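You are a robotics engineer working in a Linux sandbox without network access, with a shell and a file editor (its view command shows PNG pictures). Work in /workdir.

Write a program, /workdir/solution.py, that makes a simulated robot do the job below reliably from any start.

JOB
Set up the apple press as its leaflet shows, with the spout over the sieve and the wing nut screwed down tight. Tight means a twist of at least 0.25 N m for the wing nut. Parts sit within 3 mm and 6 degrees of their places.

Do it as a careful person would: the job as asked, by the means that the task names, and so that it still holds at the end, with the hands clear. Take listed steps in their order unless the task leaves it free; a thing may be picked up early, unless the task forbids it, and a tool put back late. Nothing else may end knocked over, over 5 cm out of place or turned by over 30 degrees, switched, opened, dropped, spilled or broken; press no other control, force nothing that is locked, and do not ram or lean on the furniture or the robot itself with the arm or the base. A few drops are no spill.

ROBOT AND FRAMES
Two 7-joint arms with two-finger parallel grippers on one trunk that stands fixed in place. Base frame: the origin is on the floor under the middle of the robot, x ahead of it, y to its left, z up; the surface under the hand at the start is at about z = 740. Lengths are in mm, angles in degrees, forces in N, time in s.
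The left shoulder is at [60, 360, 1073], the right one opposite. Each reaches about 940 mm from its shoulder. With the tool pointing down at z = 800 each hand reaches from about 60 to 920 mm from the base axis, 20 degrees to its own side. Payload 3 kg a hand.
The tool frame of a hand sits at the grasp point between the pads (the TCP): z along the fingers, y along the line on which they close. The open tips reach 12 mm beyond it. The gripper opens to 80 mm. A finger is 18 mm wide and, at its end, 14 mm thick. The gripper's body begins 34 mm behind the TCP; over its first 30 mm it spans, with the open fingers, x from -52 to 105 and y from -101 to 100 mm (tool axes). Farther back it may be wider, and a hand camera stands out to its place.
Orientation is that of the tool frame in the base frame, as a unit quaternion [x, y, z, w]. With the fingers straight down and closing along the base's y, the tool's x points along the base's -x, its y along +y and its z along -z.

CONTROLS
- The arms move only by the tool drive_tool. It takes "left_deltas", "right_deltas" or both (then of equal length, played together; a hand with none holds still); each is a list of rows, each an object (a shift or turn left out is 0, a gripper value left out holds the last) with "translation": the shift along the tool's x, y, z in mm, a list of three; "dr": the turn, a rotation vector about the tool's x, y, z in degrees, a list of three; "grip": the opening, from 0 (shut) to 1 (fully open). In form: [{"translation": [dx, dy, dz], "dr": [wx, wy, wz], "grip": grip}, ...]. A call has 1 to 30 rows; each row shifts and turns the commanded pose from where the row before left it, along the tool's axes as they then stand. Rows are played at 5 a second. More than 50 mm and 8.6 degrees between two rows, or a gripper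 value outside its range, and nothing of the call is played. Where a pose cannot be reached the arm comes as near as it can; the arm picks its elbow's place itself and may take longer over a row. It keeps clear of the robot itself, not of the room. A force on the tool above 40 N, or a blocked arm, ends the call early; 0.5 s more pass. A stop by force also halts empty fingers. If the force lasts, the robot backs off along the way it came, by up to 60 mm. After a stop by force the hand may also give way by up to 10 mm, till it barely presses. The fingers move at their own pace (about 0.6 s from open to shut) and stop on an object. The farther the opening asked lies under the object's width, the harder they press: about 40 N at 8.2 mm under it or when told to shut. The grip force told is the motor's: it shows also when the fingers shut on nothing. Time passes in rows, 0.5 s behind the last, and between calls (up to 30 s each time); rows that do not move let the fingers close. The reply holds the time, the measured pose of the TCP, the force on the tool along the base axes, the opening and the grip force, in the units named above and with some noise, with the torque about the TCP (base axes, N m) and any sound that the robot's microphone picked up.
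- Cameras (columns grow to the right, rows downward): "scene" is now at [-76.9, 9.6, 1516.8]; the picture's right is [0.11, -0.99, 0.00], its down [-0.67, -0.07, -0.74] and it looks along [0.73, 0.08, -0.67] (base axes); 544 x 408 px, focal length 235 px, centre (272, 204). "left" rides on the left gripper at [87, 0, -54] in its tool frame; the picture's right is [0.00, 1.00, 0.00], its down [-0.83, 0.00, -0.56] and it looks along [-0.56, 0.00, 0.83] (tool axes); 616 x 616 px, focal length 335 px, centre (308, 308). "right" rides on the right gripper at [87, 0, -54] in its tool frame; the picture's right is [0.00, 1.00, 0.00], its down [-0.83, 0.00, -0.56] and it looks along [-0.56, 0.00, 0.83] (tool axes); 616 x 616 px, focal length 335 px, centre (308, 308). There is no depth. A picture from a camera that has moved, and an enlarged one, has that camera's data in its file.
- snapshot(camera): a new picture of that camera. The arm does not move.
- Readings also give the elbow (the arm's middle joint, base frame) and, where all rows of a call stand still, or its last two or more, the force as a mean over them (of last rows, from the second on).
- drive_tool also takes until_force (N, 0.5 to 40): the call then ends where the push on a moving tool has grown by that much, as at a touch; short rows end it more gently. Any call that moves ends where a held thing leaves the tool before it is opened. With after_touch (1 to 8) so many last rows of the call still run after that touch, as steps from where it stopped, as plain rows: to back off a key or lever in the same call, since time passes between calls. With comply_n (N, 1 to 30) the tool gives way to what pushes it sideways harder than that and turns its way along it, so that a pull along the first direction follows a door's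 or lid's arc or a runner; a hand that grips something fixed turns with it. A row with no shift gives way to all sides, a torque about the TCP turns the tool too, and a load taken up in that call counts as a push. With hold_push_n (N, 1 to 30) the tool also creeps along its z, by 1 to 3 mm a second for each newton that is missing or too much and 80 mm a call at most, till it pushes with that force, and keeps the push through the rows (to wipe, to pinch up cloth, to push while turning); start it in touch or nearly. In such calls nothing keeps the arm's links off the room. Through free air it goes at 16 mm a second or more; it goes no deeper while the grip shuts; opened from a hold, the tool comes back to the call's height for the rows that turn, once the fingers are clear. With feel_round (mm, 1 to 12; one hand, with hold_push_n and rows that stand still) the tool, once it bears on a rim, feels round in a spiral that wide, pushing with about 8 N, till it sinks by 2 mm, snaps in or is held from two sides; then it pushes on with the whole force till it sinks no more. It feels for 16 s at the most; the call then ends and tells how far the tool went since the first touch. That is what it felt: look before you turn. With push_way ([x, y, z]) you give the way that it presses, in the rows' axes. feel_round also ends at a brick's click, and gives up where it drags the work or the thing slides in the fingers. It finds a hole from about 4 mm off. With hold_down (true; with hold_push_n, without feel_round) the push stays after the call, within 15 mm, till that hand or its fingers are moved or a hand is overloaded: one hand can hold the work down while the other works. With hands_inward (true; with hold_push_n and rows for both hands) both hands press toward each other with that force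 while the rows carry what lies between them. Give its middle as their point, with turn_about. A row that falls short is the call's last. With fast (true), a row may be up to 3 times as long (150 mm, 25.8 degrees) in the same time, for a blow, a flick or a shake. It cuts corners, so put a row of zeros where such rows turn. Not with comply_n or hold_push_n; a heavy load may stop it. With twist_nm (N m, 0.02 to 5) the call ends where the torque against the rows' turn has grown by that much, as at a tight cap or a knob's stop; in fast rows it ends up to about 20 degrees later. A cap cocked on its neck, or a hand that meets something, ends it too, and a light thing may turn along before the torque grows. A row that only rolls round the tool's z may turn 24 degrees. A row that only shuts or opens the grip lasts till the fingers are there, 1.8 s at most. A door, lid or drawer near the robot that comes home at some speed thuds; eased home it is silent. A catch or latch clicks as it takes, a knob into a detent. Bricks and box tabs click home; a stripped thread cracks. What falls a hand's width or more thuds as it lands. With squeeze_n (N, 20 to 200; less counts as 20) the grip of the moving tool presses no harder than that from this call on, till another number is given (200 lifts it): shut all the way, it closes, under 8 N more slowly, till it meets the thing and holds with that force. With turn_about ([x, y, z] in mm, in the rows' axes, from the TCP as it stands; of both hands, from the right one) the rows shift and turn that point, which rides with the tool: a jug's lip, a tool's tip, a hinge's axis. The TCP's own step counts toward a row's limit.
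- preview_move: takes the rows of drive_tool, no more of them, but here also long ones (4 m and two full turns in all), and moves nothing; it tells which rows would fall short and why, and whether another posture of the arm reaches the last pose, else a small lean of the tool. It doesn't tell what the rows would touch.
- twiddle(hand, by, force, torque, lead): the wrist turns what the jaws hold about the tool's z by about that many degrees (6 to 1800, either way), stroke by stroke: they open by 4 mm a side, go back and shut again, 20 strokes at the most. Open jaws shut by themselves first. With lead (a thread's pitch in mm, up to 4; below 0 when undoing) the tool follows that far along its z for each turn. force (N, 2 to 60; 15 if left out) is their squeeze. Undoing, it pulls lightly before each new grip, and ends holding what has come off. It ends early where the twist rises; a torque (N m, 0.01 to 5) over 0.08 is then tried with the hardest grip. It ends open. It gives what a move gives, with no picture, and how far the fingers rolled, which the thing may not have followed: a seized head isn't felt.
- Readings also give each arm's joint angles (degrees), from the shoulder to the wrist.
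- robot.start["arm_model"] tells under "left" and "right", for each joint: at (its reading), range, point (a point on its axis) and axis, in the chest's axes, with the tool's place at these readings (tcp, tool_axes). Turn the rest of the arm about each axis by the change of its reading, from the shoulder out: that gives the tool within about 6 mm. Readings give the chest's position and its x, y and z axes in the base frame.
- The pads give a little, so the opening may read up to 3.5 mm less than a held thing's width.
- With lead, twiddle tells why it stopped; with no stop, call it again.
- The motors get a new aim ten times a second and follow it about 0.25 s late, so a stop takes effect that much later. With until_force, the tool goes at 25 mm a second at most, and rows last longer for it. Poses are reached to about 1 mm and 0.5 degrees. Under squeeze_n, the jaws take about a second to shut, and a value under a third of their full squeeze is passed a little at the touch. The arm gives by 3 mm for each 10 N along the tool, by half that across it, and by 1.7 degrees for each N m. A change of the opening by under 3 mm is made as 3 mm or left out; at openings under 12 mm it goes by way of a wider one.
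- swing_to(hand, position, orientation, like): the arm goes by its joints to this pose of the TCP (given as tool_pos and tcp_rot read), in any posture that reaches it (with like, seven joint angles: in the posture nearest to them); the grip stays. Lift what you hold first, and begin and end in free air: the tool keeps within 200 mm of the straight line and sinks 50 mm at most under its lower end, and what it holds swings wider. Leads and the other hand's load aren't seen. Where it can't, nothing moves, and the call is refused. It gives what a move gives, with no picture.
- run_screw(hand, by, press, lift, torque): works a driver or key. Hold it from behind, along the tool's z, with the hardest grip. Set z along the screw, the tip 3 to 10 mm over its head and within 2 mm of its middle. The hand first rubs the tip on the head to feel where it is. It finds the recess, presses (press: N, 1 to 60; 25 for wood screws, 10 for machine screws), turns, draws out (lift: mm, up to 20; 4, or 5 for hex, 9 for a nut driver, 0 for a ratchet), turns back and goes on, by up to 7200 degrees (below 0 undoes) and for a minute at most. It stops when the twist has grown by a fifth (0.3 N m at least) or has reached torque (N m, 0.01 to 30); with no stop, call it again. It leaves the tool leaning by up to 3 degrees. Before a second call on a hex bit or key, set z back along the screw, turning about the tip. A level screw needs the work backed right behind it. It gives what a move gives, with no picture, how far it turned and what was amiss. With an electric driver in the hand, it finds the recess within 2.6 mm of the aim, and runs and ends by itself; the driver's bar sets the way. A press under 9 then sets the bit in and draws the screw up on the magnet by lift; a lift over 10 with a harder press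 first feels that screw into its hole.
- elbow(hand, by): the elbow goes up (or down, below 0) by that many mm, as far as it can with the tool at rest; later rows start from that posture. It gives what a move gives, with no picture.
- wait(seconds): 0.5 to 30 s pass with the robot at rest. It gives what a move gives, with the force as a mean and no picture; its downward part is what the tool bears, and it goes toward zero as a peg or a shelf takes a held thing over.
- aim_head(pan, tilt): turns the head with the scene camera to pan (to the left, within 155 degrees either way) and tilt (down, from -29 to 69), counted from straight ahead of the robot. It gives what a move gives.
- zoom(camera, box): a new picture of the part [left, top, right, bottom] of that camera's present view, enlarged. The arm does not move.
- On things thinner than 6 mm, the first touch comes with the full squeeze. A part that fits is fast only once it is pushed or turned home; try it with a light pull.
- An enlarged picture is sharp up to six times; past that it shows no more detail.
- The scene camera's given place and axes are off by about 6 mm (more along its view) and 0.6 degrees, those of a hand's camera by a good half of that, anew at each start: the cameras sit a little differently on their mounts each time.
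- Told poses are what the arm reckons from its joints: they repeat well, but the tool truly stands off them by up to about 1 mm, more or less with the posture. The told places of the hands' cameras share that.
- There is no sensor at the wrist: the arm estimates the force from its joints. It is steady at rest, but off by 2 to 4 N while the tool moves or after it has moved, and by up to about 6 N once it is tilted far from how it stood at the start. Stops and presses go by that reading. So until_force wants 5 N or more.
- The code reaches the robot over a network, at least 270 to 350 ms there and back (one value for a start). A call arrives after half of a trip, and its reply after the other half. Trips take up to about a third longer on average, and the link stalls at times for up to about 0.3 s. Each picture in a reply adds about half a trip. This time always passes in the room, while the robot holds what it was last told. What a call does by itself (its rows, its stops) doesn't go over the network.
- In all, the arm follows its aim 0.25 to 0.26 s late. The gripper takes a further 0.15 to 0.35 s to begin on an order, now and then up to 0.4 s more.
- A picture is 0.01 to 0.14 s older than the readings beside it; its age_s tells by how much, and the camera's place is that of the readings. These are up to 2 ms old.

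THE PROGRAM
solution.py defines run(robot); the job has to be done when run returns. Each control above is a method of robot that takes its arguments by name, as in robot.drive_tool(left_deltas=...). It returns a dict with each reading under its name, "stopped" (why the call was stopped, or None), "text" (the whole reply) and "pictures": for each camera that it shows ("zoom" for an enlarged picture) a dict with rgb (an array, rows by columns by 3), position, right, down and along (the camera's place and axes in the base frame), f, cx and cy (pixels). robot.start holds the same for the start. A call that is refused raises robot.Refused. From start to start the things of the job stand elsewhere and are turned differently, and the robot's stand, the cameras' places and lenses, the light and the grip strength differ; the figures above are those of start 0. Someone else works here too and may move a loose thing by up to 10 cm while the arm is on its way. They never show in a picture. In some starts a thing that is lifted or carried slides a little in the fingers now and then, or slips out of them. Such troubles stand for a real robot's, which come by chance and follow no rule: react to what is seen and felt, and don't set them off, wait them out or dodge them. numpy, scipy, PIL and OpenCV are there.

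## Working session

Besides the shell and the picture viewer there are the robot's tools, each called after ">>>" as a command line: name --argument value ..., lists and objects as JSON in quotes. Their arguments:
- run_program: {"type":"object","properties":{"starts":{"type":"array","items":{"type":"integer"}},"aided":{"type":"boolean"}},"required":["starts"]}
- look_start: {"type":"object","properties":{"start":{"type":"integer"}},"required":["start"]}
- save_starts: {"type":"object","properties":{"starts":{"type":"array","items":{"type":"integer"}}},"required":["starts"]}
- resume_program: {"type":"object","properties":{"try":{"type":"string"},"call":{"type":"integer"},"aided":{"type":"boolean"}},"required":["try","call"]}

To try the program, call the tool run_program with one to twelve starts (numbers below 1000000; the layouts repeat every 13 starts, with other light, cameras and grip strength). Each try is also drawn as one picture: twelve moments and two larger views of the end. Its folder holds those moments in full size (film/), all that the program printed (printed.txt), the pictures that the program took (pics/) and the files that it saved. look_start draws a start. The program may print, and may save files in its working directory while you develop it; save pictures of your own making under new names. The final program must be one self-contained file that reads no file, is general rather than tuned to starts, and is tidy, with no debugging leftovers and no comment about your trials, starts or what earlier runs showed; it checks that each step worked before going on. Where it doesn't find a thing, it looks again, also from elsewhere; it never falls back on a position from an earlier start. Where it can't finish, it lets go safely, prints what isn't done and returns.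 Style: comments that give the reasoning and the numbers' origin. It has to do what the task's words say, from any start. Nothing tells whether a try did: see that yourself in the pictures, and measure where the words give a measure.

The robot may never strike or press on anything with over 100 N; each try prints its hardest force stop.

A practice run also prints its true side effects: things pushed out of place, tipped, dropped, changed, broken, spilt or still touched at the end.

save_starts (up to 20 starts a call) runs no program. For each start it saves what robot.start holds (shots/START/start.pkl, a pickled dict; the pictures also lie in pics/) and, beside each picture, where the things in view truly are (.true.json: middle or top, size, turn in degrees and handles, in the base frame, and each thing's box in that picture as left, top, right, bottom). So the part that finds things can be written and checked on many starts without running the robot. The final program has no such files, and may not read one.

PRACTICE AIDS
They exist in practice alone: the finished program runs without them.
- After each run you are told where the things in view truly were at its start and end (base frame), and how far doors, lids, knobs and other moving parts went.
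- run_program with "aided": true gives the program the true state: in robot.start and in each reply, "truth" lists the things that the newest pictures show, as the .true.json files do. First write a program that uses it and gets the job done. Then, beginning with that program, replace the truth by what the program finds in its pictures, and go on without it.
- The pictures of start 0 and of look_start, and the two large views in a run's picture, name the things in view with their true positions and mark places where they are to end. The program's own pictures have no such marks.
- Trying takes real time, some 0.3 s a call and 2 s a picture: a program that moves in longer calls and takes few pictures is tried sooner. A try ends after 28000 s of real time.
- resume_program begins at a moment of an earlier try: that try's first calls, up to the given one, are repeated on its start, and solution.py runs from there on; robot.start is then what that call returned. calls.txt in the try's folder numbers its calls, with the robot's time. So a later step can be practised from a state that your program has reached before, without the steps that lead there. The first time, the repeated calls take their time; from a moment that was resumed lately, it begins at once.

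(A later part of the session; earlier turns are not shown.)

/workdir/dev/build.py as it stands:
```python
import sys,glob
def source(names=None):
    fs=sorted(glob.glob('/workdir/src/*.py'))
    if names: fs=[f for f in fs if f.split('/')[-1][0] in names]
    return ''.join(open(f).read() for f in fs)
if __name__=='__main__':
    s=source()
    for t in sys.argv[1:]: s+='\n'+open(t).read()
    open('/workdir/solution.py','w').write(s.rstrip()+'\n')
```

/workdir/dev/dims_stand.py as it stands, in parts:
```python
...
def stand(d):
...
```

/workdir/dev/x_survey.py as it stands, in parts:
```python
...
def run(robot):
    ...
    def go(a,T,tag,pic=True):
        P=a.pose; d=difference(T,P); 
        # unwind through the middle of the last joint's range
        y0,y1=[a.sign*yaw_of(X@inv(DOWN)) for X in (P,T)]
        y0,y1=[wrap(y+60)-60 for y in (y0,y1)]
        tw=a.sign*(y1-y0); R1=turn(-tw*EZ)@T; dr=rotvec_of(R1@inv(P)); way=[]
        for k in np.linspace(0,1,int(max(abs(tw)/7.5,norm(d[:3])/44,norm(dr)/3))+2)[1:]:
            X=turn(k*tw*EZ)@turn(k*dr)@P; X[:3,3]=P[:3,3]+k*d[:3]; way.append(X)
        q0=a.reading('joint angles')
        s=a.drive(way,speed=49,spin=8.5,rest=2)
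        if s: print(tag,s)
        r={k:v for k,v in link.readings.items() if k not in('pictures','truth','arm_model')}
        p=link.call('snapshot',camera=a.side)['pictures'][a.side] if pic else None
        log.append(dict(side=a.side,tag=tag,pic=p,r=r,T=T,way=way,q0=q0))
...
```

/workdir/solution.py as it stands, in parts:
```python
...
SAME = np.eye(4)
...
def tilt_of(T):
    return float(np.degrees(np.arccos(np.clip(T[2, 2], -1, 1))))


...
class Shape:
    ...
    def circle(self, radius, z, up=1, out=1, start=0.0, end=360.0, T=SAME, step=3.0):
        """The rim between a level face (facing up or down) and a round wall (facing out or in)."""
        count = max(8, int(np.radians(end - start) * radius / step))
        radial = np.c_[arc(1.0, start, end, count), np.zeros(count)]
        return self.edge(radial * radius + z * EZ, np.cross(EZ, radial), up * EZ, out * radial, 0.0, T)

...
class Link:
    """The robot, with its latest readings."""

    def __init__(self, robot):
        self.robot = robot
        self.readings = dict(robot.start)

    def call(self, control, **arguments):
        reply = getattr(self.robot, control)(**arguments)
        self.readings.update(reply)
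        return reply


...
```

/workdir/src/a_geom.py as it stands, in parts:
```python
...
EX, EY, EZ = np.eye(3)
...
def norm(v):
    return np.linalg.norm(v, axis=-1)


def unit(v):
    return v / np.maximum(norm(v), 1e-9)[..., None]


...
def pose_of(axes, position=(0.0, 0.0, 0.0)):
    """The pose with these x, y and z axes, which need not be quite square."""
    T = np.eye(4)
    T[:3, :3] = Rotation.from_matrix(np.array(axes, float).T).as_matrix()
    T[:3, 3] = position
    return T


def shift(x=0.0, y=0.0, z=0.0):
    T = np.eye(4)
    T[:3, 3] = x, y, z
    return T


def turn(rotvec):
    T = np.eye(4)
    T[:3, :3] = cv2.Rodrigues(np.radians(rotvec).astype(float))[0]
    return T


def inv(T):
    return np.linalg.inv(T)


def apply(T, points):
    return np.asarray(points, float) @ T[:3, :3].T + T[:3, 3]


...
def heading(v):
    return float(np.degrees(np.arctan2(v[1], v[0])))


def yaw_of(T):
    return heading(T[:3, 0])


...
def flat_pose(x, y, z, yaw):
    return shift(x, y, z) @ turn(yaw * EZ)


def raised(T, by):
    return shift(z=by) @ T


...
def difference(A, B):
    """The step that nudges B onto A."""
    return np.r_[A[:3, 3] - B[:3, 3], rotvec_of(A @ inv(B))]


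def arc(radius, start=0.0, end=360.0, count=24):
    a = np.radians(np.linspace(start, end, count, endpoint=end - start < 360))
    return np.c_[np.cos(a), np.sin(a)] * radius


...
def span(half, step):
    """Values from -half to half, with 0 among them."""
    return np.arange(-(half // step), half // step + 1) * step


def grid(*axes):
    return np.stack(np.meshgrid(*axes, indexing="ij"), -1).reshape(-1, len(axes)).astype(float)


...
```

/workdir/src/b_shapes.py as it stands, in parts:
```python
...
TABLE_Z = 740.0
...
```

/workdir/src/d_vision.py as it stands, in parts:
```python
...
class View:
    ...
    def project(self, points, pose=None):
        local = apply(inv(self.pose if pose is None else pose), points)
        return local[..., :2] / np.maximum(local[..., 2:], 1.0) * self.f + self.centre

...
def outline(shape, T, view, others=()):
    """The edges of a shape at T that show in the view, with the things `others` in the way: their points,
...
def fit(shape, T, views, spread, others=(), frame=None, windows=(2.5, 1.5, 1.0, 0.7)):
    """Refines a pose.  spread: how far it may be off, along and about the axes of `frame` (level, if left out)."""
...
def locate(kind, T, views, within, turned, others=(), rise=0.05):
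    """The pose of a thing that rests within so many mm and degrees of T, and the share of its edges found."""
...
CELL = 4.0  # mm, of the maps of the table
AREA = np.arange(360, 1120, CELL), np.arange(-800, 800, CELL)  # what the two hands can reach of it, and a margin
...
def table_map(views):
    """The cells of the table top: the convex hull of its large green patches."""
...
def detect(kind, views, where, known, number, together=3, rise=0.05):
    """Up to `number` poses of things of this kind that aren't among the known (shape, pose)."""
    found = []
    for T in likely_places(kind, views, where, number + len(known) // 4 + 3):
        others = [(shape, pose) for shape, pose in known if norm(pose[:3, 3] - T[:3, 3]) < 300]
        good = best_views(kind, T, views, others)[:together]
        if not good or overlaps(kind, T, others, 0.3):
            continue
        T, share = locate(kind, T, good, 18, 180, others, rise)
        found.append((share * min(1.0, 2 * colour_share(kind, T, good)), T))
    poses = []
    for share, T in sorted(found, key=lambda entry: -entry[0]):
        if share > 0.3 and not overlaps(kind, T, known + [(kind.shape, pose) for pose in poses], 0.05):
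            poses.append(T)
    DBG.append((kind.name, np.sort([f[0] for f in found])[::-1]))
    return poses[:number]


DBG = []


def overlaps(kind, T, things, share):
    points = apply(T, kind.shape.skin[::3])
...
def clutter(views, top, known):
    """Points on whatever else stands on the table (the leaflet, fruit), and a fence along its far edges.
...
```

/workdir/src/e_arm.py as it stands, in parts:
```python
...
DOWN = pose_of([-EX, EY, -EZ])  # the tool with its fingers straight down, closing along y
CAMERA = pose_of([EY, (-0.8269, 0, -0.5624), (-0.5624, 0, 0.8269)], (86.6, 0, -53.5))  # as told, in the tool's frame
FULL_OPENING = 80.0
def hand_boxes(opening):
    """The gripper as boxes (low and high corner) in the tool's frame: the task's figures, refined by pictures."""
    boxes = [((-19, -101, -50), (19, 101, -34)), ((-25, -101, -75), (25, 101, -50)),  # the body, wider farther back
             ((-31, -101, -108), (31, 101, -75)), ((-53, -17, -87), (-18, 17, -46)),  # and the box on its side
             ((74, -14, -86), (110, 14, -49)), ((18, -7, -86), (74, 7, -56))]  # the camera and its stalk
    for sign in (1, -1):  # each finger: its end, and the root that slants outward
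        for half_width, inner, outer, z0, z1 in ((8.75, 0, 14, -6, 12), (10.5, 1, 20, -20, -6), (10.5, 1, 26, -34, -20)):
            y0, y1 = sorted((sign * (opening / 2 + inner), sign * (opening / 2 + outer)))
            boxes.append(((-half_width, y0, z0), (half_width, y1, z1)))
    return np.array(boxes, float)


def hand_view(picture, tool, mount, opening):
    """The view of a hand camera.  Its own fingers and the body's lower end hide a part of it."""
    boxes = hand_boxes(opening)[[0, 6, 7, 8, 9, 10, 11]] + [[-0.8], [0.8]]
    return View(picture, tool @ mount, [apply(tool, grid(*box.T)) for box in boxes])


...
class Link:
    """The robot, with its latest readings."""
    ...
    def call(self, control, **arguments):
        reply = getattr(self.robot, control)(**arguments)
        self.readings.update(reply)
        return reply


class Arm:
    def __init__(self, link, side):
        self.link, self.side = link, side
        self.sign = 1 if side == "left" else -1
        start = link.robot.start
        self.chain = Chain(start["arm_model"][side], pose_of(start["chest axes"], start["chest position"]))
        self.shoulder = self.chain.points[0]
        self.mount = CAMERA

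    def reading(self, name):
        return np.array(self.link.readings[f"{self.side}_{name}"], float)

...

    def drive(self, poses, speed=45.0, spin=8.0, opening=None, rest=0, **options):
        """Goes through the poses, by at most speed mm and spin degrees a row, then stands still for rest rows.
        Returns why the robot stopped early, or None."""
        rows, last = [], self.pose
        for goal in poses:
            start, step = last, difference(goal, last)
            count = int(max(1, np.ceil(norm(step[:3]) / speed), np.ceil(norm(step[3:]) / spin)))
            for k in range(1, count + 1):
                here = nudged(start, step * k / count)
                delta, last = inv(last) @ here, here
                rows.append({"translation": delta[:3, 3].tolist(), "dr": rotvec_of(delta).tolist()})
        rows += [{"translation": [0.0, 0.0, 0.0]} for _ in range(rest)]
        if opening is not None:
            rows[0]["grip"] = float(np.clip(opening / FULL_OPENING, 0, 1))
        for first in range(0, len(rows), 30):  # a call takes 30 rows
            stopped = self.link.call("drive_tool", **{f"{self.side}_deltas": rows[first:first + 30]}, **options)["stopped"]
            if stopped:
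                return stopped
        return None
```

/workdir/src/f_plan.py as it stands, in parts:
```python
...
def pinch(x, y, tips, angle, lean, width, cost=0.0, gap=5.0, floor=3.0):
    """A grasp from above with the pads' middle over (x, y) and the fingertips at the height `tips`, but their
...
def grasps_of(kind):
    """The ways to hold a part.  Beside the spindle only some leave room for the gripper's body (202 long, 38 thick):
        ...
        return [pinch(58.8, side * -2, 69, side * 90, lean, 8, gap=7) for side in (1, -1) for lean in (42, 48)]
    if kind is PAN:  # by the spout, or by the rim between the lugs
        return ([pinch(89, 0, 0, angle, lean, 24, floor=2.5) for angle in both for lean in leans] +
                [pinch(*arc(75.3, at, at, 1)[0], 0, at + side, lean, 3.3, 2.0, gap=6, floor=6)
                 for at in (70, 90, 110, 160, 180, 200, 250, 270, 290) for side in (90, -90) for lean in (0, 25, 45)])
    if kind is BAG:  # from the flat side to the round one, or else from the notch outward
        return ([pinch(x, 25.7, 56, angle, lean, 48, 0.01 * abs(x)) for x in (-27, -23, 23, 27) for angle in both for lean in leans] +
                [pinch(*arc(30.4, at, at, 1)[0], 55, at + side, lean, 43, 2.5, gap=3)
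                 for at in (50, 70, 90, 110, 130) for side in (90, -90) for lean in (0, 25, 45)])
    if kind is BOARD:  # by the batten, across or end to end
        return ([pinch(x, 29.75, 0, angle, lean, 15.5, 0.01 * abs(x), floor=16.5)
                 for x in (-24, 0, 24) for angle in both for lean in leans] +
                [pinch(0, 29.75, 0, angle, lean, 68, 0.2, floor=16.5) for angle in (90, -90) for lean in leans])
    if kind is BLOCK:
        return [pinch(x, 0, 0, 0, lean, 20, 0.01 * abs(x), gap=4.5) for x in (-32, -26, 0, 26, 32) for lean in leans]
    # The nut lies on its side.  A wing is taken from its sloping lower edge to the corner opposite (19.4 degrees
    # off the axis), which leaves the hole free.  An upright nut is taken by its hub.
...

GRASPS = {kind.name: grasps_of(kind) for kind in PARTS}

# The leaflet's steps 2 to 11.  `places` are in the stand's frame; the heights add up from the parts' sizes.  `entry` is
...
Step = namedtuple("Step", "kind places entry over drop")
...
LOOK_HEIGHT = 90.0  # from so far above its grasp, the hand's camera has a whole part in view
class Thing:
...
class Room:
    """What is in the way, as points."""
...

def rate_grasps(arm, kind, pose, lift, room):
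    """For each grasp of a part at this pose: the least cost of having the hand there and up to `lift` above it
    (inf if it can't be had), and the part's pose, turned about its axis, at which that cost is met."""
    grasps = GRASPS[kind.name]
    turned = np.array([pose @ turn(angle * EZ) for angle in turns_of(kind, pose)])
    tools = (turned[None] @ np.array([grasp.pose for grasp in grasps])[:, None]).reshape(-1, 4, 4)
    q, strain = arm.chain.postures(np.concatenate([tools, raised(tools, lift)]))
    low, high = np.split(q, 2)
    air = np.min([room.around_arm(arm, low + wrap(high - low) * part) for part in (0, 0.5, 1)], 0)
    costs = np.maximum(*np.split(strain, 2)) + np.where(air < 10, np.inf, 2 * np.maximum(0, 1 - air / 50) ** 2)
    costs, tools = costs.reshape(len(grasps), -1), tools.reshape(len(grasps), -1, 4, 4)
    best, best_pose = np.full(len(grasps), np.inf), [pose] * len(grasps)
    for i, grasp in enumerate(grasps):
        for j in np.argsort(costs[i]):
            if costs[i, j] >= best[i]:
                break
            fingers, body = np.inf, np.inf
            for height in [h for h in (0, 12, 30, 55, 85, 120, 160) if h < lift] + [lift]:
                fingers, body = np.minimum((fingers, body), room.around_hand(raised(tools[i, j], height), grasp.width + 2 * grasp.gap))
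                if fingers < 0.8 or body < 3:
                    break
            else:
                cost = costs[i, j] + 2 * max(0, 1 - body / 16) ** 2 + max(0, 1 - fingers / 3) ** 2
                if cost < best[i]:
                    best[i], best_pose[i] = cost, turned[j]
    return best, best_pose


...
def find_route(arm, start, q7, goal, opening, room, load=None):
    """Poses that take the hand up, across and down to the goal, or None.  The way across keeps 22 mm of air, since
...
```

```bash
cd /workdir && python3 - <<'EOF'
import re
p='src/d_vision.py'; s=open(p).read()
s=s.replace("""    DBG.append((kind.name, np.sort([f[0] for f in found])[::-1]))
""","").replace("DBG = []\n\n\n","").replace("if share > 0.3 and not","if share > 0.42 and not")
open(p,'w').write(s)

p='src/f_plan.py'; s=open(p).read()
s=s.replace('''def rate_grasps(arm, kind, pose, lift, room):''','''def rate_grasps(arm, kind, grasps, pose, lift, room):''').replace('''    grasps = GRASPS[kind.name]
    turned''','''    turned''')
s=s.replace("for at in (50, 70, 90, 110, 130) for side","for at in (20, 35, 50, 70, 90, 110, 130, 145, 160) for side")
s=s.replace('''GRASPS = {kind.name: grasps_of(kind) for kind in PARTS}
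''','''def presses_of(kind):
    """The shut fingers just over a low part's top, to drag it from where no grasp reaches."""
    tops = {BLOCK.name: (0, 0, 20), BOARD.name: (0, 29.75, 32), NUT.name: (0, 0, 30)}
    if kind.name not in tops:
        return []
    x, y, z = tops[kind.name]
    presses = [pinch(0, 0, 0, angle, lean, 0, gap=0, floor=z + 2) for angle in range(0, 360, 15) for lean in (0, 20, 32, 44)]
    # What touches is the fingertips' lower edge.
    edges = [apply(press.pose, (8.75 * -np.sign(press.pose[2, 0].round(6)), 0, 12)) for press in presses]
    return [press._replace(pose=inv(kind.rest) @ shift(x - edge[0], y - edge[1]) @ press.pose)
            for press, edge in zip(presses, edges)]


GRASPS = {kind.name: grasps_of(kind) for kind in PARTS}
PRESSES = {kind.name: presses_of(kind) for kind in PARTS}
''')
open(p,'w').write(s)

p='src/e_arm.py'; s=open(p).read()
s=s.replace('''        self.mount = CAMERA
''','''        self.home = shift(450, self.sign * 400, 1110) @ DOWN  # above all things, and out of the other arm's way
        self.mount, self.offset = CAMERA, np.zeros(3)  # the camera on the hand; its told place against the tool's
        self.stand = None  # the stand's pose as this arm reckons it
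        self.held = self.grasp = self.grip = None  # the thing in the hand, how it was taken, its pose in the tool's frame
''')
open(p,'w').write(s)
EOF
cat > src/g_job.py <<'EOF'
# ======================================================================================
# The job.
# ======================================================================================
class Trouble(Exception):
    """Something is not as planned: look again and plan anew."""


def aim(target, bearing, elevation, distance, flipped=False):
    """The tool's pose at which its camera looks at the target along this bearing, and down by this elevation.
    With the fingers straight down, the camera looks down by 55.8 degrees."""
    if flipped:
        T = turn((bearing + 180) * EZ) @ turn((180 - elevation - 55.8) * EY) @ DOWN
    else:
        T = turn(bearing * EZ) @ turn((elevation - 55.8) * EY) @ DOWN
    camera = T @ CAMERA
    return shift(*(np.array(target) - camera[:3, 2] * distance - camera[:3, 3])) @ T


def table_views(arm):
    """Two looks at the arm's half of the table from the robot's side, and two from straight above its far part."""
    s = arm.sign
    return [aim((700, s * 420, TABLE_Z), 0, 75, 450), aim((700, s * 120, TABLE_Z), -s * 15, 75, 450),
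            aim((800, s * 100, TABLE_Z), s * 20, 90, 450, True), aim((830, s * 400, TABLE_Z), s * 20, 90, 450, True)]


Shot = namedtuple("Shot", "picture tool opening")
Move = namedtuple("Move", "cost arm thing grasp source goal")  # source, goal: the part's pose before and after
TOUCH = 7.0  # N; the force reading wanders by up to 4


class Job:
    def __init__(self, robot):
        self.link = Link(robot)
        self.arms = [Arm(self.link, side) for side in ("left", "right")]
        self.things, self.stand, self.top = [], None, None
        self.clutter = np.zeros((1, 3))

    # ---- Moving about -----------------------------------------------------------------
    def room(self, thing=None, pose=None):
        """What is in the way, with this thing left out or put at another pose."""
        poses = [(t, pose if t is thing else t.pose) for t in self.things]
        return Room(np.vstack([self.clutter] + [apply(T, t.kind.shape.skin) for t, T in poses if T is not None]))

    def travel(self, arm, goal, opening=None):
        for other in self.arms:
            if other is not arm and norm(difference(other.home, other.pose)) > 10:
                self.follow_route(other, other.home)
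        self.follow_route(arm, goal, opening)

    def follow_route(self, arm, goal, opening=None):
        load = apply(arm.grip, arm.held.kind.shape.skin[::4]) if arm.held else None
        way = find_route(arm, arm.pose, arm.reading("joint angles")[6], goal, max(opening or 0, arm.opening),
                         self.room(arm.held), load)
        if way is None:
            raise Trouble(f"the {arm.side} hand has no free way")
        stopped = arm.drive(way, opening=opening, rest=1)
        if stopped:
            raise Trouble(f"the {arm.side} hand was stopped on its way: {stopped}")
        if norm(difference(goal, arm.pose)) > 12:
            raise Trouble(f"the {arm.side} hand fell short")

    # ---- Looking ----------------------------------------------------------------------
    def shoot(self, arm, points=None):
        """A picture by the hand's camera, enlarged to these points if there are any."""
        if points is None:
            picture = self.link.call("snapshot", camera=arm.side)["pictures"][arm.side]
        else:
            lens = self.link.robot.start["pictures"][arm.side]
            local = apply(inv(arm.pose @ arm.mount), points)
            pixels = local[:, :2] / local[:, 2:] * lens["f"] + (lens["cx"], lens["cy"])
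            size = len(lens["rgb"])
            side = int(np.clip(np.ptp(pixels, axis=0).max() + 40, size / 4, size))
            left, top = np.clip((pixels.min(0) + pixels.max(0) - side) / 2, 0, size - side).astype(int).tolist()
            picture = self.link.call("zoom", camera=arm.side, box=[left, top, left + side, top + side])["pictures"]["zoom"]
        camera = pose_of([picture["right"], picture["down"], picture["along"]], picture["position"])
        return Shot(picture, camera @ inv(CAMERA), arm.opening)

    @staticmethod
    def view_of(arm, shot):
        return hand_view(shot.picture, shift(*arm.offset) @ shot.tool, arm.mount, shot.opening)

    def look(self, arm, points=None):
        return self.view_of(arm, self.shoot(arm, points))

    def near(self, pose, without=None):
        """The things that may hide something at this pose."""
        return [(t.kind.shape, t.pose) for t in self.things
                if t is not without and t.pose is not None and norm(t.pose[:2, 3] - pose[:2, 3]) < 250]

    def survey(self):
        """Finds the stand, calibrates both hand cameras on it, and finds the parts and what else is in the way."""
        for arm in self.arms:
            arm.drive([raised(arm.pose, arm.home[2, 3] - arm.pose[2, 3]), arm.home])
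        views = []
        for arm in self.arms:
            shots = []
            for pose in table_views(arm)[:2]:
                self.travel(arm, pose)
                shots.append(self.shoot(arm))
            if self.stand is None:
                self.find_stand([self.view_of(arm, shot) for shot in shots])
            self.calibrate(arm, shots)
            for pose in table_views(arm)[2:]:
                self.travel(arm, pose)
                shots.append(self.shoot(arm))
            views += [self.view_of(arm, shot) for shot in shots]
        self.top = table_map(views)
        self.things += [Thing(kind, None) for kind in PARTS for _ in range(kind.count)]
        self.find_missing(views)
        self.clutter = clutter(views, self.top, self.near_all())

    def near_all(self):
        return [(t.kind.shape, t.pose) for t in self.things if t.pose is not None]

    def find_stand(self, views):
        found = detect(STAND, views, table_map(views), [], 1, together=1, rise=5)
        if not found:
            raise Trouble("the stand was not found")
        self.stand = Thing(STAND, flat_pose(*found[0][:2, 3], TABLE_Z, yaw_of(found[0])))
        self.stand.placed = True
        self.things.append(self.stand)

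    def calibrate(self, arm, wide_shots):
        """Looks at the stand from four sides.  A camera that is off its told place would see it move."""
        middle = apply(self.stand.pose, (-30, 0, 60))
        shots, offsets = list(wide_shots), []
        for bearing, elevation, distance in ((40, 70, 360), (-20, 56, 380), (-90, 60, 380), (-140, 80, 360)):
            self.travel(arm, aim(middle, arm.sign * bearing, elevation, distance))
            self.link.call("wait", seconds=0.5)
            shots.append(self.shoot(arm, apply(self.stand.pose, STAND.shape.skin)))
            offsets.append(arm.pose[:3, 3] - shots[-1].tool[:3, 3])
        arm.offset = np.mean(offsets, 0)
        arm.mount, arm.stand, share = calibrate([(self.view_of(arm, shot), shift(*arm.offset) @ shot.tool)
                                                 for shot in shots], self.stand.pose)
        if share < 0.5:
            raise Trouble(f"the {arm.side} camera could not be calibrated")
        self.stand.pose = arm.stand

    def find_missing(self, views):
        for kind in PARTS:
            missing = [t for t in self.things if t.kind is kind and t.pose is None]
            if missing:
                for thing, pose in zip(missing, detect(kind, views, self.top, self.near_all(), len(missing))):
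                    thing.pose = pose

    def search(self, thing, last_seen):
        """Looks for a part around where it was last seen, then over the whole table."""
        thing.pose = None
        spot = np.r_[last_seen[:2], TABLE_Z]
        arm = min(self.arms, key=lambda a: norm(a.shoulder - spot))
        bearing = heading(spot - arm.shoulder)
        looks = [(arm, aim(spot, bearing, 68, 420)), (arm, aim(spot, bearing, 90, 400, True))]
        looks += [(a, pose) for a in sorted(self.arms, key=lambda a: a is not arm) for pose in table_views(a)]
        views = []
        for arm, pose in looks:
            try:
                self.travel(arm, pose)
            except Trouble:
                continue
            views.append(self.look(arm))
            if len(views) > 1:
                self.find_missing(views)
                if thing.pose is not None:
                    return
        raise Trouble(f"a {thing.kind.name} was not found")

    # ---- Planning ---------------------------------------------------------------------
    def rate(self, arm, thing, pose, lift, grasps=None):
        """Moves that have the hand on a thing at this pose, one for each grasp."""
        grasps = GRASPS[thing.kind.name] if grasps is None else grasps
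        costs, poses = rate_grasps(arm, thing.kind, grasps, pose, lift, self.room(thing, pose))
        return [Move(cost, arm, thing, grasp, T, T) for cost, grasp, T in zip(costs, grasps, poses)]

    @staticmethod
    def best_join(starts, ends):
        """The cheapest move from a start to the end with the same grasp."""
        moves = [a._replace(cost=a.cost + b.cost + a.grasp.cost, goal=b.goal) for a, b in zip(starts, ends)]
        return min(moves, key=lambda move: move.cost)

    @staticmethod
    def best_few(moves):
        return sorted((m for m in moves if np.isfinite(m.cost)), key=lambda m: m.cost + m.grasp.cost)[:5]

    def free_spots(self, thing, arms):
        """Places on the table with room for a thing, the handiest for these arms first."""
        radius = norm(apply(thing.kind.rest, thing.kind.shape.skin - thing.kind.shape.middle) [:, :2]
                      - thing.kind.rest[:2, 3]).max()
        cells = grid(*AREA)
        air = cKDTree(self.room(thing).points[:, :2]).query(cells)[0] - radius
        inside = ndimage.distance_transform_edt(np.pad(self.top, 1))[1:-1, 1:-1].ravel() * CELL - radius
        # A hand works best about 600 from its shoulder, and with air around the thing.
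        cost = sum(np.abs(norm(cells - arm.shoulder[:2]) - 600) for arm in arms) + 3 * np.maximum(0, 70 - air)
        cost[(air < 14) | (inside < 15)] = np.inf
        spots = []
        while len(spots) < 4 and np.isfinite(cost.min()):
            spots.append(cells[cost.argmin()])
            cost[norm(cells - spots[-1]) < 90] = np.inf
        return spots

    def resting_poses(self, thing, arms):
        kind = thing.kind
        rest = shift(*-apply(kind.rest, kind.shape.middle)[:2]) @ kind.rest
        return [flat_pose(*spot, TABLE_Z, yaw) @ rest
                for spot in self.free_spots(thing, arms) for yaw in (range(0, kind.period, 30) if kind.period else [0])]

    def plan_detour(self, starts, ends):
        """The cheapest move to a spot on the table from which the part can be brought to one of the ends."""
        best = None
        for first, second in itertools.product(self.arms, self.arms):
            before, after = (self.best_few([m for m in moves if m.arm is arm]) for moves, arm in ((starts, first), (ends, second)))
            if not before or not after:
                continue
            thing = before[0].thing
            before = [m for m in before if m.thing is thing]
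            for pose in self.resting_poses(thing, (first, second)):
                least = sum(m[0].cost + m[0].grasp.cost for m in (before, after))
                if best and best.cost < least + 1.0:
                    break
                there = self.best_join(before, self.rate(first, thing, pose, 50, [m.grasp for m in before]))
                if np.isfinite(there.cost):
                    on = self.best_join(self.rate(second, thing, pose, LOOK_HEIGHT, [m.grasp for m in after]), after)
                    if np.isfinite(on.cost) and (best is None or there.cost + on.cost < best.cost):
                        best = there._replace(cost=there.cost + on.cost)
        return best

    def plan_drag(self, thing):
        """The cheapest straight drag after which a hand can take the thing."""
        best, room = None, self.room(thing)
        skin = apply(thing.pose, thing.kind.shape.skin[::5]) + 2 * EZ
        for arm in self.arms if PRESSES[thing.kind.name] else ():
            starts = self.best_few(self.rate(arm, thing, thing.pose, LOOK_HEIGHT, PRESSES[thing.kind.name]))
            for length, angle in itertools.product((60, 110, 160), span(75, 25)) if starts else ():
                pull = apply(turn(angle * EZ), unit((arm.shoulder - thing.pose[:3, 3]) * (1, 1, 0)) * length)
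                if min(room.tree.query(skin + pull * part)[0].min() for part in np.linspace(0.1, 1, 10)) < 8:
                    continue
                moves = [m._replace(goal=shift(*pull) @ m.source) for m in starts]
                moves = [m for m in moves if all(
                    np.isfinite(self.rate(arm, thing, shift(*pull * part) @ m.source, 40, [m.grasp])[0].cost) for part in (0.5, 1))][:1]
                for move in moves:
                    after = min(m.cost + m.grasp.cost for m in self.rate(arm, thing, move.goal, LOOK_HEIGHT))
                    cost = move.cost + min(after, 20) + length / 100
                    if best is None or cost < best.cost:
                        best = move._replace(cost=cost)
        return best

    # ---- Handling ---------------------------------------------------------------------
    def approach(self, move):
        """Looks at the thing from above its grasp, and goes down to it."""
        arm, thing, grasp = move.arm, move.thing, move.grasp
        self.travel(arm, raised(move.source @ grasp.pose, LOOK_HEIGHT), min(grasp.width + 2 * grasp.gap, FULL_OPENING))
        pose, share = locate(thing.kind, move.source, [self.look(arm)], 6, 6, self.near(move.source, thing))
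        if share < 0.45:
            self.search(thing, thing.pose[:3, 3])
            raise Trouble(f"a {thing.kind.name} was not where it had been")
        thing.pose = pose
        tool = pose @ grasp.pose
        arm.drive([raised(tool, LOOK_HEIGHT - 10)])
        return tool

    def take(self, move):
        arm, thing, grasp = move.arm, move.thing, move.grasp
        tool = self.approach(move)
        if arm.drive([raised(tool, 4)], until_force=TOUCH) or arm.drive([tool], until_force=TOUCH):
            arm.drive([raised(arm.pose, LOOK_HEIGHT)])
            raise Trouble(f"the fingers met something on their way to a {thing.kind.name}")
        arm.drive([], opening=0, rest=1)
        if not -5 < arm.opening - grasp.width < 4:
            arm.drive([], opening=grasp.width + 2 * grasp.gap, rest=1)
            arm.drive([raised(arm.pose, LOOK_HEIGHT)])
            raise Trouble(f"the fingers did not close on a {thing.kind.name} as they should")
        arm.held, arm.grasp, arm.grip = thing, grasp, inv(arm.pose) @ thing.pose
        arm.drive([raised(arm.pose, 40)], speed=15, rest=1)
        self.check_grip(arm)

    def check_grip(self, arm):
        """Measures how the thing sits in the fingers: it may slide along the pads, and turn between them."""
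        thing = arm.held
        shot = self.shoot(arm)
        view, tool = self.view_of(arm, shot), shift(*arm.offset) @ shot.tool
        others = self.near(tool, thing)
        pose, share = fit(thing.kind.shape, tool @ arm.grip, [view], (2, 0.7, 2, 0.7, 3, 1.5), others, tool)
        if share < 0.45 or arm.opening < arm.grasp.width - 6:
            raise Trouble(f"a {thing.kind.name} has slipped")
        arm.grip, thing.pose = inv(tool) @ pose, pose
        return view

    def put(self, arm, goal, step):
        thing = arm.held
        aside = 5.0 if step.drop or (thing.kind is BOARD and step.places) else 0.0

        def tool_at(height, aside=0.0):
            return raised(goal @ shift(y=aside), height) @ inv(arm.grip)

        self.travel(arm, tool_at(step.over, aside))
        self.check_grip(arm)
        if arm.drive([tool_at(step.over, aside), tool_at(step.entry, aside), tool_at(step.entry)], until_force=TOUCH):
            raise Trouble(f"a {thing.kind.name} met something on its way down")
        for miss in np.vstack([(0, 0), arc(1.0, count=4), arc(2.0, 22, 382, 8)]):
            self.check_grip(arm)
            arm.drive([shift(*miss) @ tool_at(step.entry)], rest=1)
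            arm.drive([shift(*miss) @ tool_at(step.drop or -2.5)], until_force=TOUCH)
            if (arm.pose @ arm.grip)[2, 3] < goal[2, 3] + step.drop + 1.5:
                break
            arm.drive([raised(arm.pose, arm.pose[2, 3] * -1 + tool_at(step.entry)[2, 3])], speed=10, rest=1)
        else:
            raise Trouble(f"a {thing.kind.name} would not go in")
        if thing.kind is NUT and step.places:
            return
        self.let_go(arm, goal, step.over - step.drop)

    def let_go(self, arm, pose, lift):
        arm.drive([], opening=min(arm.grasp.width + 2 * arm.grasp.gap, FULL_OPENING), rest=2)
        arm.held.pose, arm.held = pose, None
        if arm.drive([raised(arm.pose, lift)], until_force=TOUCH):
            raise Trouble("the fingers caught on something")

    def drag(self, move):
        arm, thing = move.arm, move.thing
        tool = self.approach(move)
        if not arm.drive([raised(tool, -6)], until_force=TOUCH):
            raise Trouble(f"the fingers did not meet a {thing.kind.name}")
        pull = move.goal[:3, 3] - move.source[:3, 3]
        arm.drive([shift(*pull) @ arm.pose], speed=8, hold_push_n=6, push_way=(-arm.pose[2, :3]).tolist())
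        thing.pose = shift(*pull) @ thing.pose
        arm.drive([raised(arm.pose, LOOK_HEIGHT)], speed=20, rest=1)
        thing.pose, share = locate(thing.kind, thing.pose, [self.look(arm)], 30, 60, self.near(thing.pose, thing))
        if share < 0.45:
            self.search(thing, thing.pose[:3, 3])

    def advance(self, step, place):
        """Does the next move toward having a part at this place.  Returns the part once it is there."""
        things = [t for t in self.things if t.kind is step.kind and not t.placed]
        for thing in things:
            if thing.pose is None:
                self.search(thing, self.stand.pose[:3, 3])
        starts, ends, direct = [], [], []
        for arm in self.arms:
            arrivals = self.rate(arm, things[0], raised(arm.stand @ place, step.drop), step.over - step.drop)
            ends += arrivals
            for thing in things:
                departures = self.rate(arm, thing, thing.pose, LOOK_HEIGHT)
                starts += departures
                direct.append(self.best_join(departures, arrivals))
        move = min(direct, key=lambda m: m.cost)
        detour = self.plan_detour(starts, ends) if move.cost > 4 else None
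        if detour and detour.cost + 1 < move.cost:
            self.take(detour)
            self.put(detour.arm, detour.goal, Step(step.kind, [], 10, 50, 0))
            return None
        if np.isinf(move.cost):
            drags = [drag for drag in map(self.plan_drag, things) if drag]
            if not drags:
                raise Trouble(f"no hand can take a {step.kind.name}")
            self.drag(min(drags, key=lambda m: m.cost))
            return None
        self.take(move)
        self.put(move.arm, raised(move.goal, -step.drop), step)
        if step.kind is not NUT:
            self.check_placed(move.arm, move.thing)
        return move.thing

    def check_placed(self, arm, thing):
        pose, share = fit(thing.kind.shape, thing.pose, [self.look(arm)], (2, 2, 1, 1, 1, 3), self.near(thing.pose, thing))
        thing.placed = True
EOF
python3 - <<'EOF'
p='/workdir/src/e_arm.py'; s=open(p).read()
print(s[s.index('    def drive'):])
EOF
```

```text
    def drive(self, poses, speed=45.0, spin=8.0, opening=None, rest=0, **options):
        """Goes through the poses, by at most speed mm and spin degrees a row, then stands still for rest rows.
        Returns why the robot stopped early, or None."""
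        rows, last = [], self.pose
        for goal in poses:
            start, step = last, difference(goal, last)
            count = int(max(1, np.ceil(norm(step[:3]) / speed), np.ceil(norm(step[3:]) / spin)))
            for k in range(1, count + 1):
                here = nudged(start, step * k / count)
                delta, last = inv(last) @ here, here
                rows.append({"translation": delta[:3, 3].tolist(), "dr": rotvec_of(delta).tolist()})
        rows += [{"translation": [0.0, 0.0, 0.0]} for _ in range(rest)]
        if opening is not None:
            rows[0]["grip"] = float(np.clip(opening / FULL_OPENING, 0, 1))
        for first in range(0, len(rows), 30):  # a call takes 30 rows
            stopped = self.link.call("drive_tool", **{f"{self.side}_deltas": rows[first:first + 30]}, **options)["stopped"]
            if stopped:
                return stopped
        return None
```

```bash
cd /workdir && cat > dev/x_log.py <<'EOF'
import pickle,time,os,traceback
np.set_printoptions(precision=2,suppress=True,linewidth=200)
LOG=open('log.txt','w'); NCALL=[0]; JOB=[None]; os.makedirs('fits',exist_ok=True)
def log(*a): print(*a,file=LOG,flush=True)
_call=Link.call
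def call(self,control,**k):
    r=_call(self,control,**k); NCALL[0]+=1
    side='left' if ('left_deltas' in k or 'left' in (k.get('camera'),k.get('hand'))) else 'right'
    if control in('snapshot','zoom'): log(f"{NCALL[0]:4d} {control} {side} {k.get('box','')}"); return r
    o={a:b for a,b in k.items() if not a.endswith('deltas')}; R=self.readings
    log(f"{NCALL[0]:4d} t={R['clock']:.0f} {control[:5]} {side[0]} n={len(k.get(side+'_deltas',[]))} {o or ''} p={R[side+'_tool_pos']} F={R[side+'_wrist_force']} M={R[side+'_ft_torque']} o={R[side+'_opening']} g={R[side+'_grasp_force']} q7={R[side+'_joint angles'][6]}",'STOP '+r['stopped'][:70] if r.get('stopped') else '',{a:r[a] for a in r if 'sound' in a and r[a]} or '')
    return r
Link.call=call
ALLK={k.name:k for k in (STAND,)+PARTS}
_fit=fit
def fit(shape,T,views,spread,others=(),frame=None,**k):
    X,share=_fit(shape,T,views,spread,others,frame,**k)
    name=[n for n,kk in ALLK.items() if kk.shape is shape]; name=name[0].split()[-1] if name else 'x'
    if len(views)==1:
        F=SAME if frame is None else frame; d=difference(X,T); d=np.r_[d[:3]@F[:3,:3],d[3:]@F[:3,:3]]
        log(f"     fit {name} share={share:.2f} d={d} at={X[:3,3]} yaw={yaw_of(X):.1f} tilt={tilt_of(X):.1f}")
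        v=views[0]; im=np.clip(v.rgb-25,0,255).astype(np.uint8).copy()
        P,n,w,dr=outline(shape,X,v,others)
        for p,ww in zip(v.project(P),w): cv2.circle(im,tuple((p*16).astype(int)),12,(0,255,255) if ww==1 else (255,0,255),-1,cv2.LINE_AA,4)
        cv2.imwrite(f'fits/{NCALL[0]:04d}_{name}.jpg',im[::-1,::-1,::-1])
    return X,share
def save_state(job):
    st=dict(things=[(t.kind.name,t.pose,t.placed) for t in job.things],top=job.top,clutter=job.clutter,
        arms=[(a.mount,a.offset,a.stand,job.things.index(a.held) if a.held else None,a.grasp and tuple(a.grasp),a.grip) for a in job.arms],
        start=job.link.robot.start if False else START[0],readings={k:v for k,v in job.link.readings.items() if k not in('pictures','truth')},n=NCALL[0])
    pickle.dump(st,open(f'state_{NCALL[0]}.pkl','wb')); log('STATE',NCALL[0])
START=[None]
class Shim:
    def __init__(s,robot,start): s._r=robot; s.start=start
    def __getattr__(s,n): return getattr(s._r,n)
def load_state(robot,path):
    st=pickle.load(open(path,'rb')); START[0]=st['start']; NCALL[0]=st['n']
    job=Job(Shim(robot,st['start'])); job.link.readings.update(st['readings']); job.link.readings.update({k:v for k,v in robot.start.items() if k!='pictures'})
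    for n,T,p in st['things']:
        job.things.append(Thing(ALLK[n],T)); job.things[-1].placed=p
    job.stand=job.things[0]; job.top,job.clutter=st['top'],st['clutter']
    for a,(m,o,s,h,g,gr) in zip(job.arms,st['arms']):
        a.mount,a.offset,a.stand,a.grip=m,o,s,gr; a.held=None if h is None else job.things[h]; a.grasp=g and Grasp(*g)
    return job
def wrap_method(name,before=None):
    f=getattr(Job,name)
    def g(self,*a,**k):
        if START[0] is None:
            START[0]=dict(self.link.robot.start); START[0]['pictures']={c:{**p,'rgb':np.zeros(p['rgb'].shape[:2]+(0,),np.uint8)} for c,p in START[0]['pictures'].items()}
        if before: before(self,*a,**k)
        try: return f(self,*a,**k)
        except Trouble as e:
            if not hasattr(e,'seen'): e.seen=1; log('TROUBLE',name,e)
            raise
    setattr(Job,name,g)
def gidx(m):
    for L in (GRASPS,PRESSES):
        for i,g in enumerate(L[m.thing.kind.name]):
            if g is m.grasp: return i
def lm(tag): return lambda s,m,*a,**k: log(f"== {tag} {m.thing.kind.name} {m.arm.side} g{gidx(m)} cost={m.cost:.1f} from {m.source[:3,3]} yaw {yaw_of(m.source):.0f} to {m.goal[:3,3]} yaw {yaw_of(m.goal):.0f} cpu={time.process_time():.0f}")
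wrap_method('advance',lambda s,*a: save_state(s))
wrap_method('take',lm('take')); wrap_method('drag',lm('drag'))
wrap_method('put',lambda s,arm,goal,*a: (save_state(s),log('== put',goal[:3,3],round(yaw_of(goal),1))))
wrap_method('survey'); wrap_method('search',lambda s,t,*a: log('== search',t.kind.name))
_calibrate=calibrate
def calibrate(*a):
    r=_calibrate(*a); log('calib',difference(r[0],CAMERA),r[1][:3,3],yaw_of(r[1]),r[2]); return r
EOF
cat > dev/x_run.py <<'EOF'
RESUME=None
UPTO=9
def run(robot):
    job=load_state(robot,RESUME) if RESUME else Job(robot)
    try:
        if not RESUME: job.survey()
        for t in job.things: log(t.kind.name,None if t.pose is None else (t.pose[:3,3],round(yaw_of(t.pose))))
        done=sum(t.placed for t in job.things)-1
        for step in STEPS[:UPTO]:
            for place in step.places:
                done-=1
                if done>=0: continue
                for k in range(5):
                    if job.advance(step,place): break
        save_state(job)
    except Exception:
        log(traceback.format_exc()); print(traceback.format_exc()[-300:])
EOF
python3 dev/build.py dev/x_log.py dev/x_run.py && python3 -c "
import ast;ast.parse(open('solution.py').read())"
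```

```text
(no output)
```

>>> run_program --starts '[2]' --aided true

```text
start 2: the program ran to its end; ended at 309 s after 132 calls; force stops 0; side effects: none; picture: runs/013_start2/film.png
truly, at the start (base frame, mm): press stand middle [594.0, 8.0, 873.0], turned -92.0 degrees; juice beaker middle [496.0, 167.0, 765.0], turned -99.0 degrees; juice sieve middle [535.0, 293.0, 753.0], turned -80.0 degrees; drip pan middle [678.0, 230.0, 751.0], turned -91.0 degrees; slatted cage middle [747.0, -192.0, 780.0], turned -64.0 degrees; apple pulp bag middle [674.0, 384.0, 776.0], turned -72.0 degrees; half-moon board middle [747.0, -500.0, 756.0], turned 62.0 degrees; apple pulp bag middle [823.0, 362.0, 776.0], turned -76.0 degrees; half-moon board middle [681.0, -343.0, 756.0], turned -164.0 degrees; pressing block middle [552.0, -148.0, 750.0], turned 180.0 degrees; pressing block middle [510.0, -394.0, 750.0], turned -27.0 degrees; pressing block middle [522.0, -237.0, 750.0], turned 51.0 degrees; pressing block middle [553.0, -316.0, 750.0], turned 6.0 degrees; pressure plate middle [556.0, -522.0, 750.0], turned 84.0 degrees; wing nut middle [513.0, 447.0, 755.0], turned 115.0 degrees
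truly, at the end (base frame, mm): press stand middle [594.0, 8.0, 873.0], turned -92.0 degrees; juice beaker middle [521.0, 10.0, 783.0], turned -115.0 degrees; juice sieve middle [521.0, 10.0, 803.0], turned 174.0 degrees; drip pan middle [613.0, 8.0, 831.0], turned -91.0 degrees; slatted cage middle [624.0, 7.0, 863.0], turned -56.0 degrees; apple pulp bag middle [597.0, 7.0, 859.0], turned 89.0 degrees; half-moon board middle [747.0, -500.0, 756.0], turned 62.0 degrees; apple pulp bag middle [823.0, 362.0, 776.0], turned -76.0 degrees; half-moon board middle [681.0, -343.0, 756.0], turned -164.0 degrees; pressing block middle [552.0, -148.0, 750.0], turned 180.0 degrees; pressing block middle [510.0, -394.0, 750.0], turned -27.0 degrees; pressing block middle [522.0, -237.0, 750.0], turned 51.0 degrees; pressing block middle [553.0, -316.0, 750.0], turned 6.0 degrees; pressure plate middle [556.0, -522.0, 750.0], turned 84.0 degrees; wing nut middle [513.0, 447.0, 755.0], turned 115.0 degrees
^^^^^^^^^^^^^^^
  File "solution.py", line 1037, in travel
    self.follow_route(arm, goal, opening)
    ~~~~~~~~~~~~~~~~~^^^^^^^^^^^^^^^^^^^^
  File "solution.py", line 1044, in follow_route
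    raise Trouble(f"the {arm.side} hand has no free way")
<run_path>.Trouble: the left hand has no free way
```

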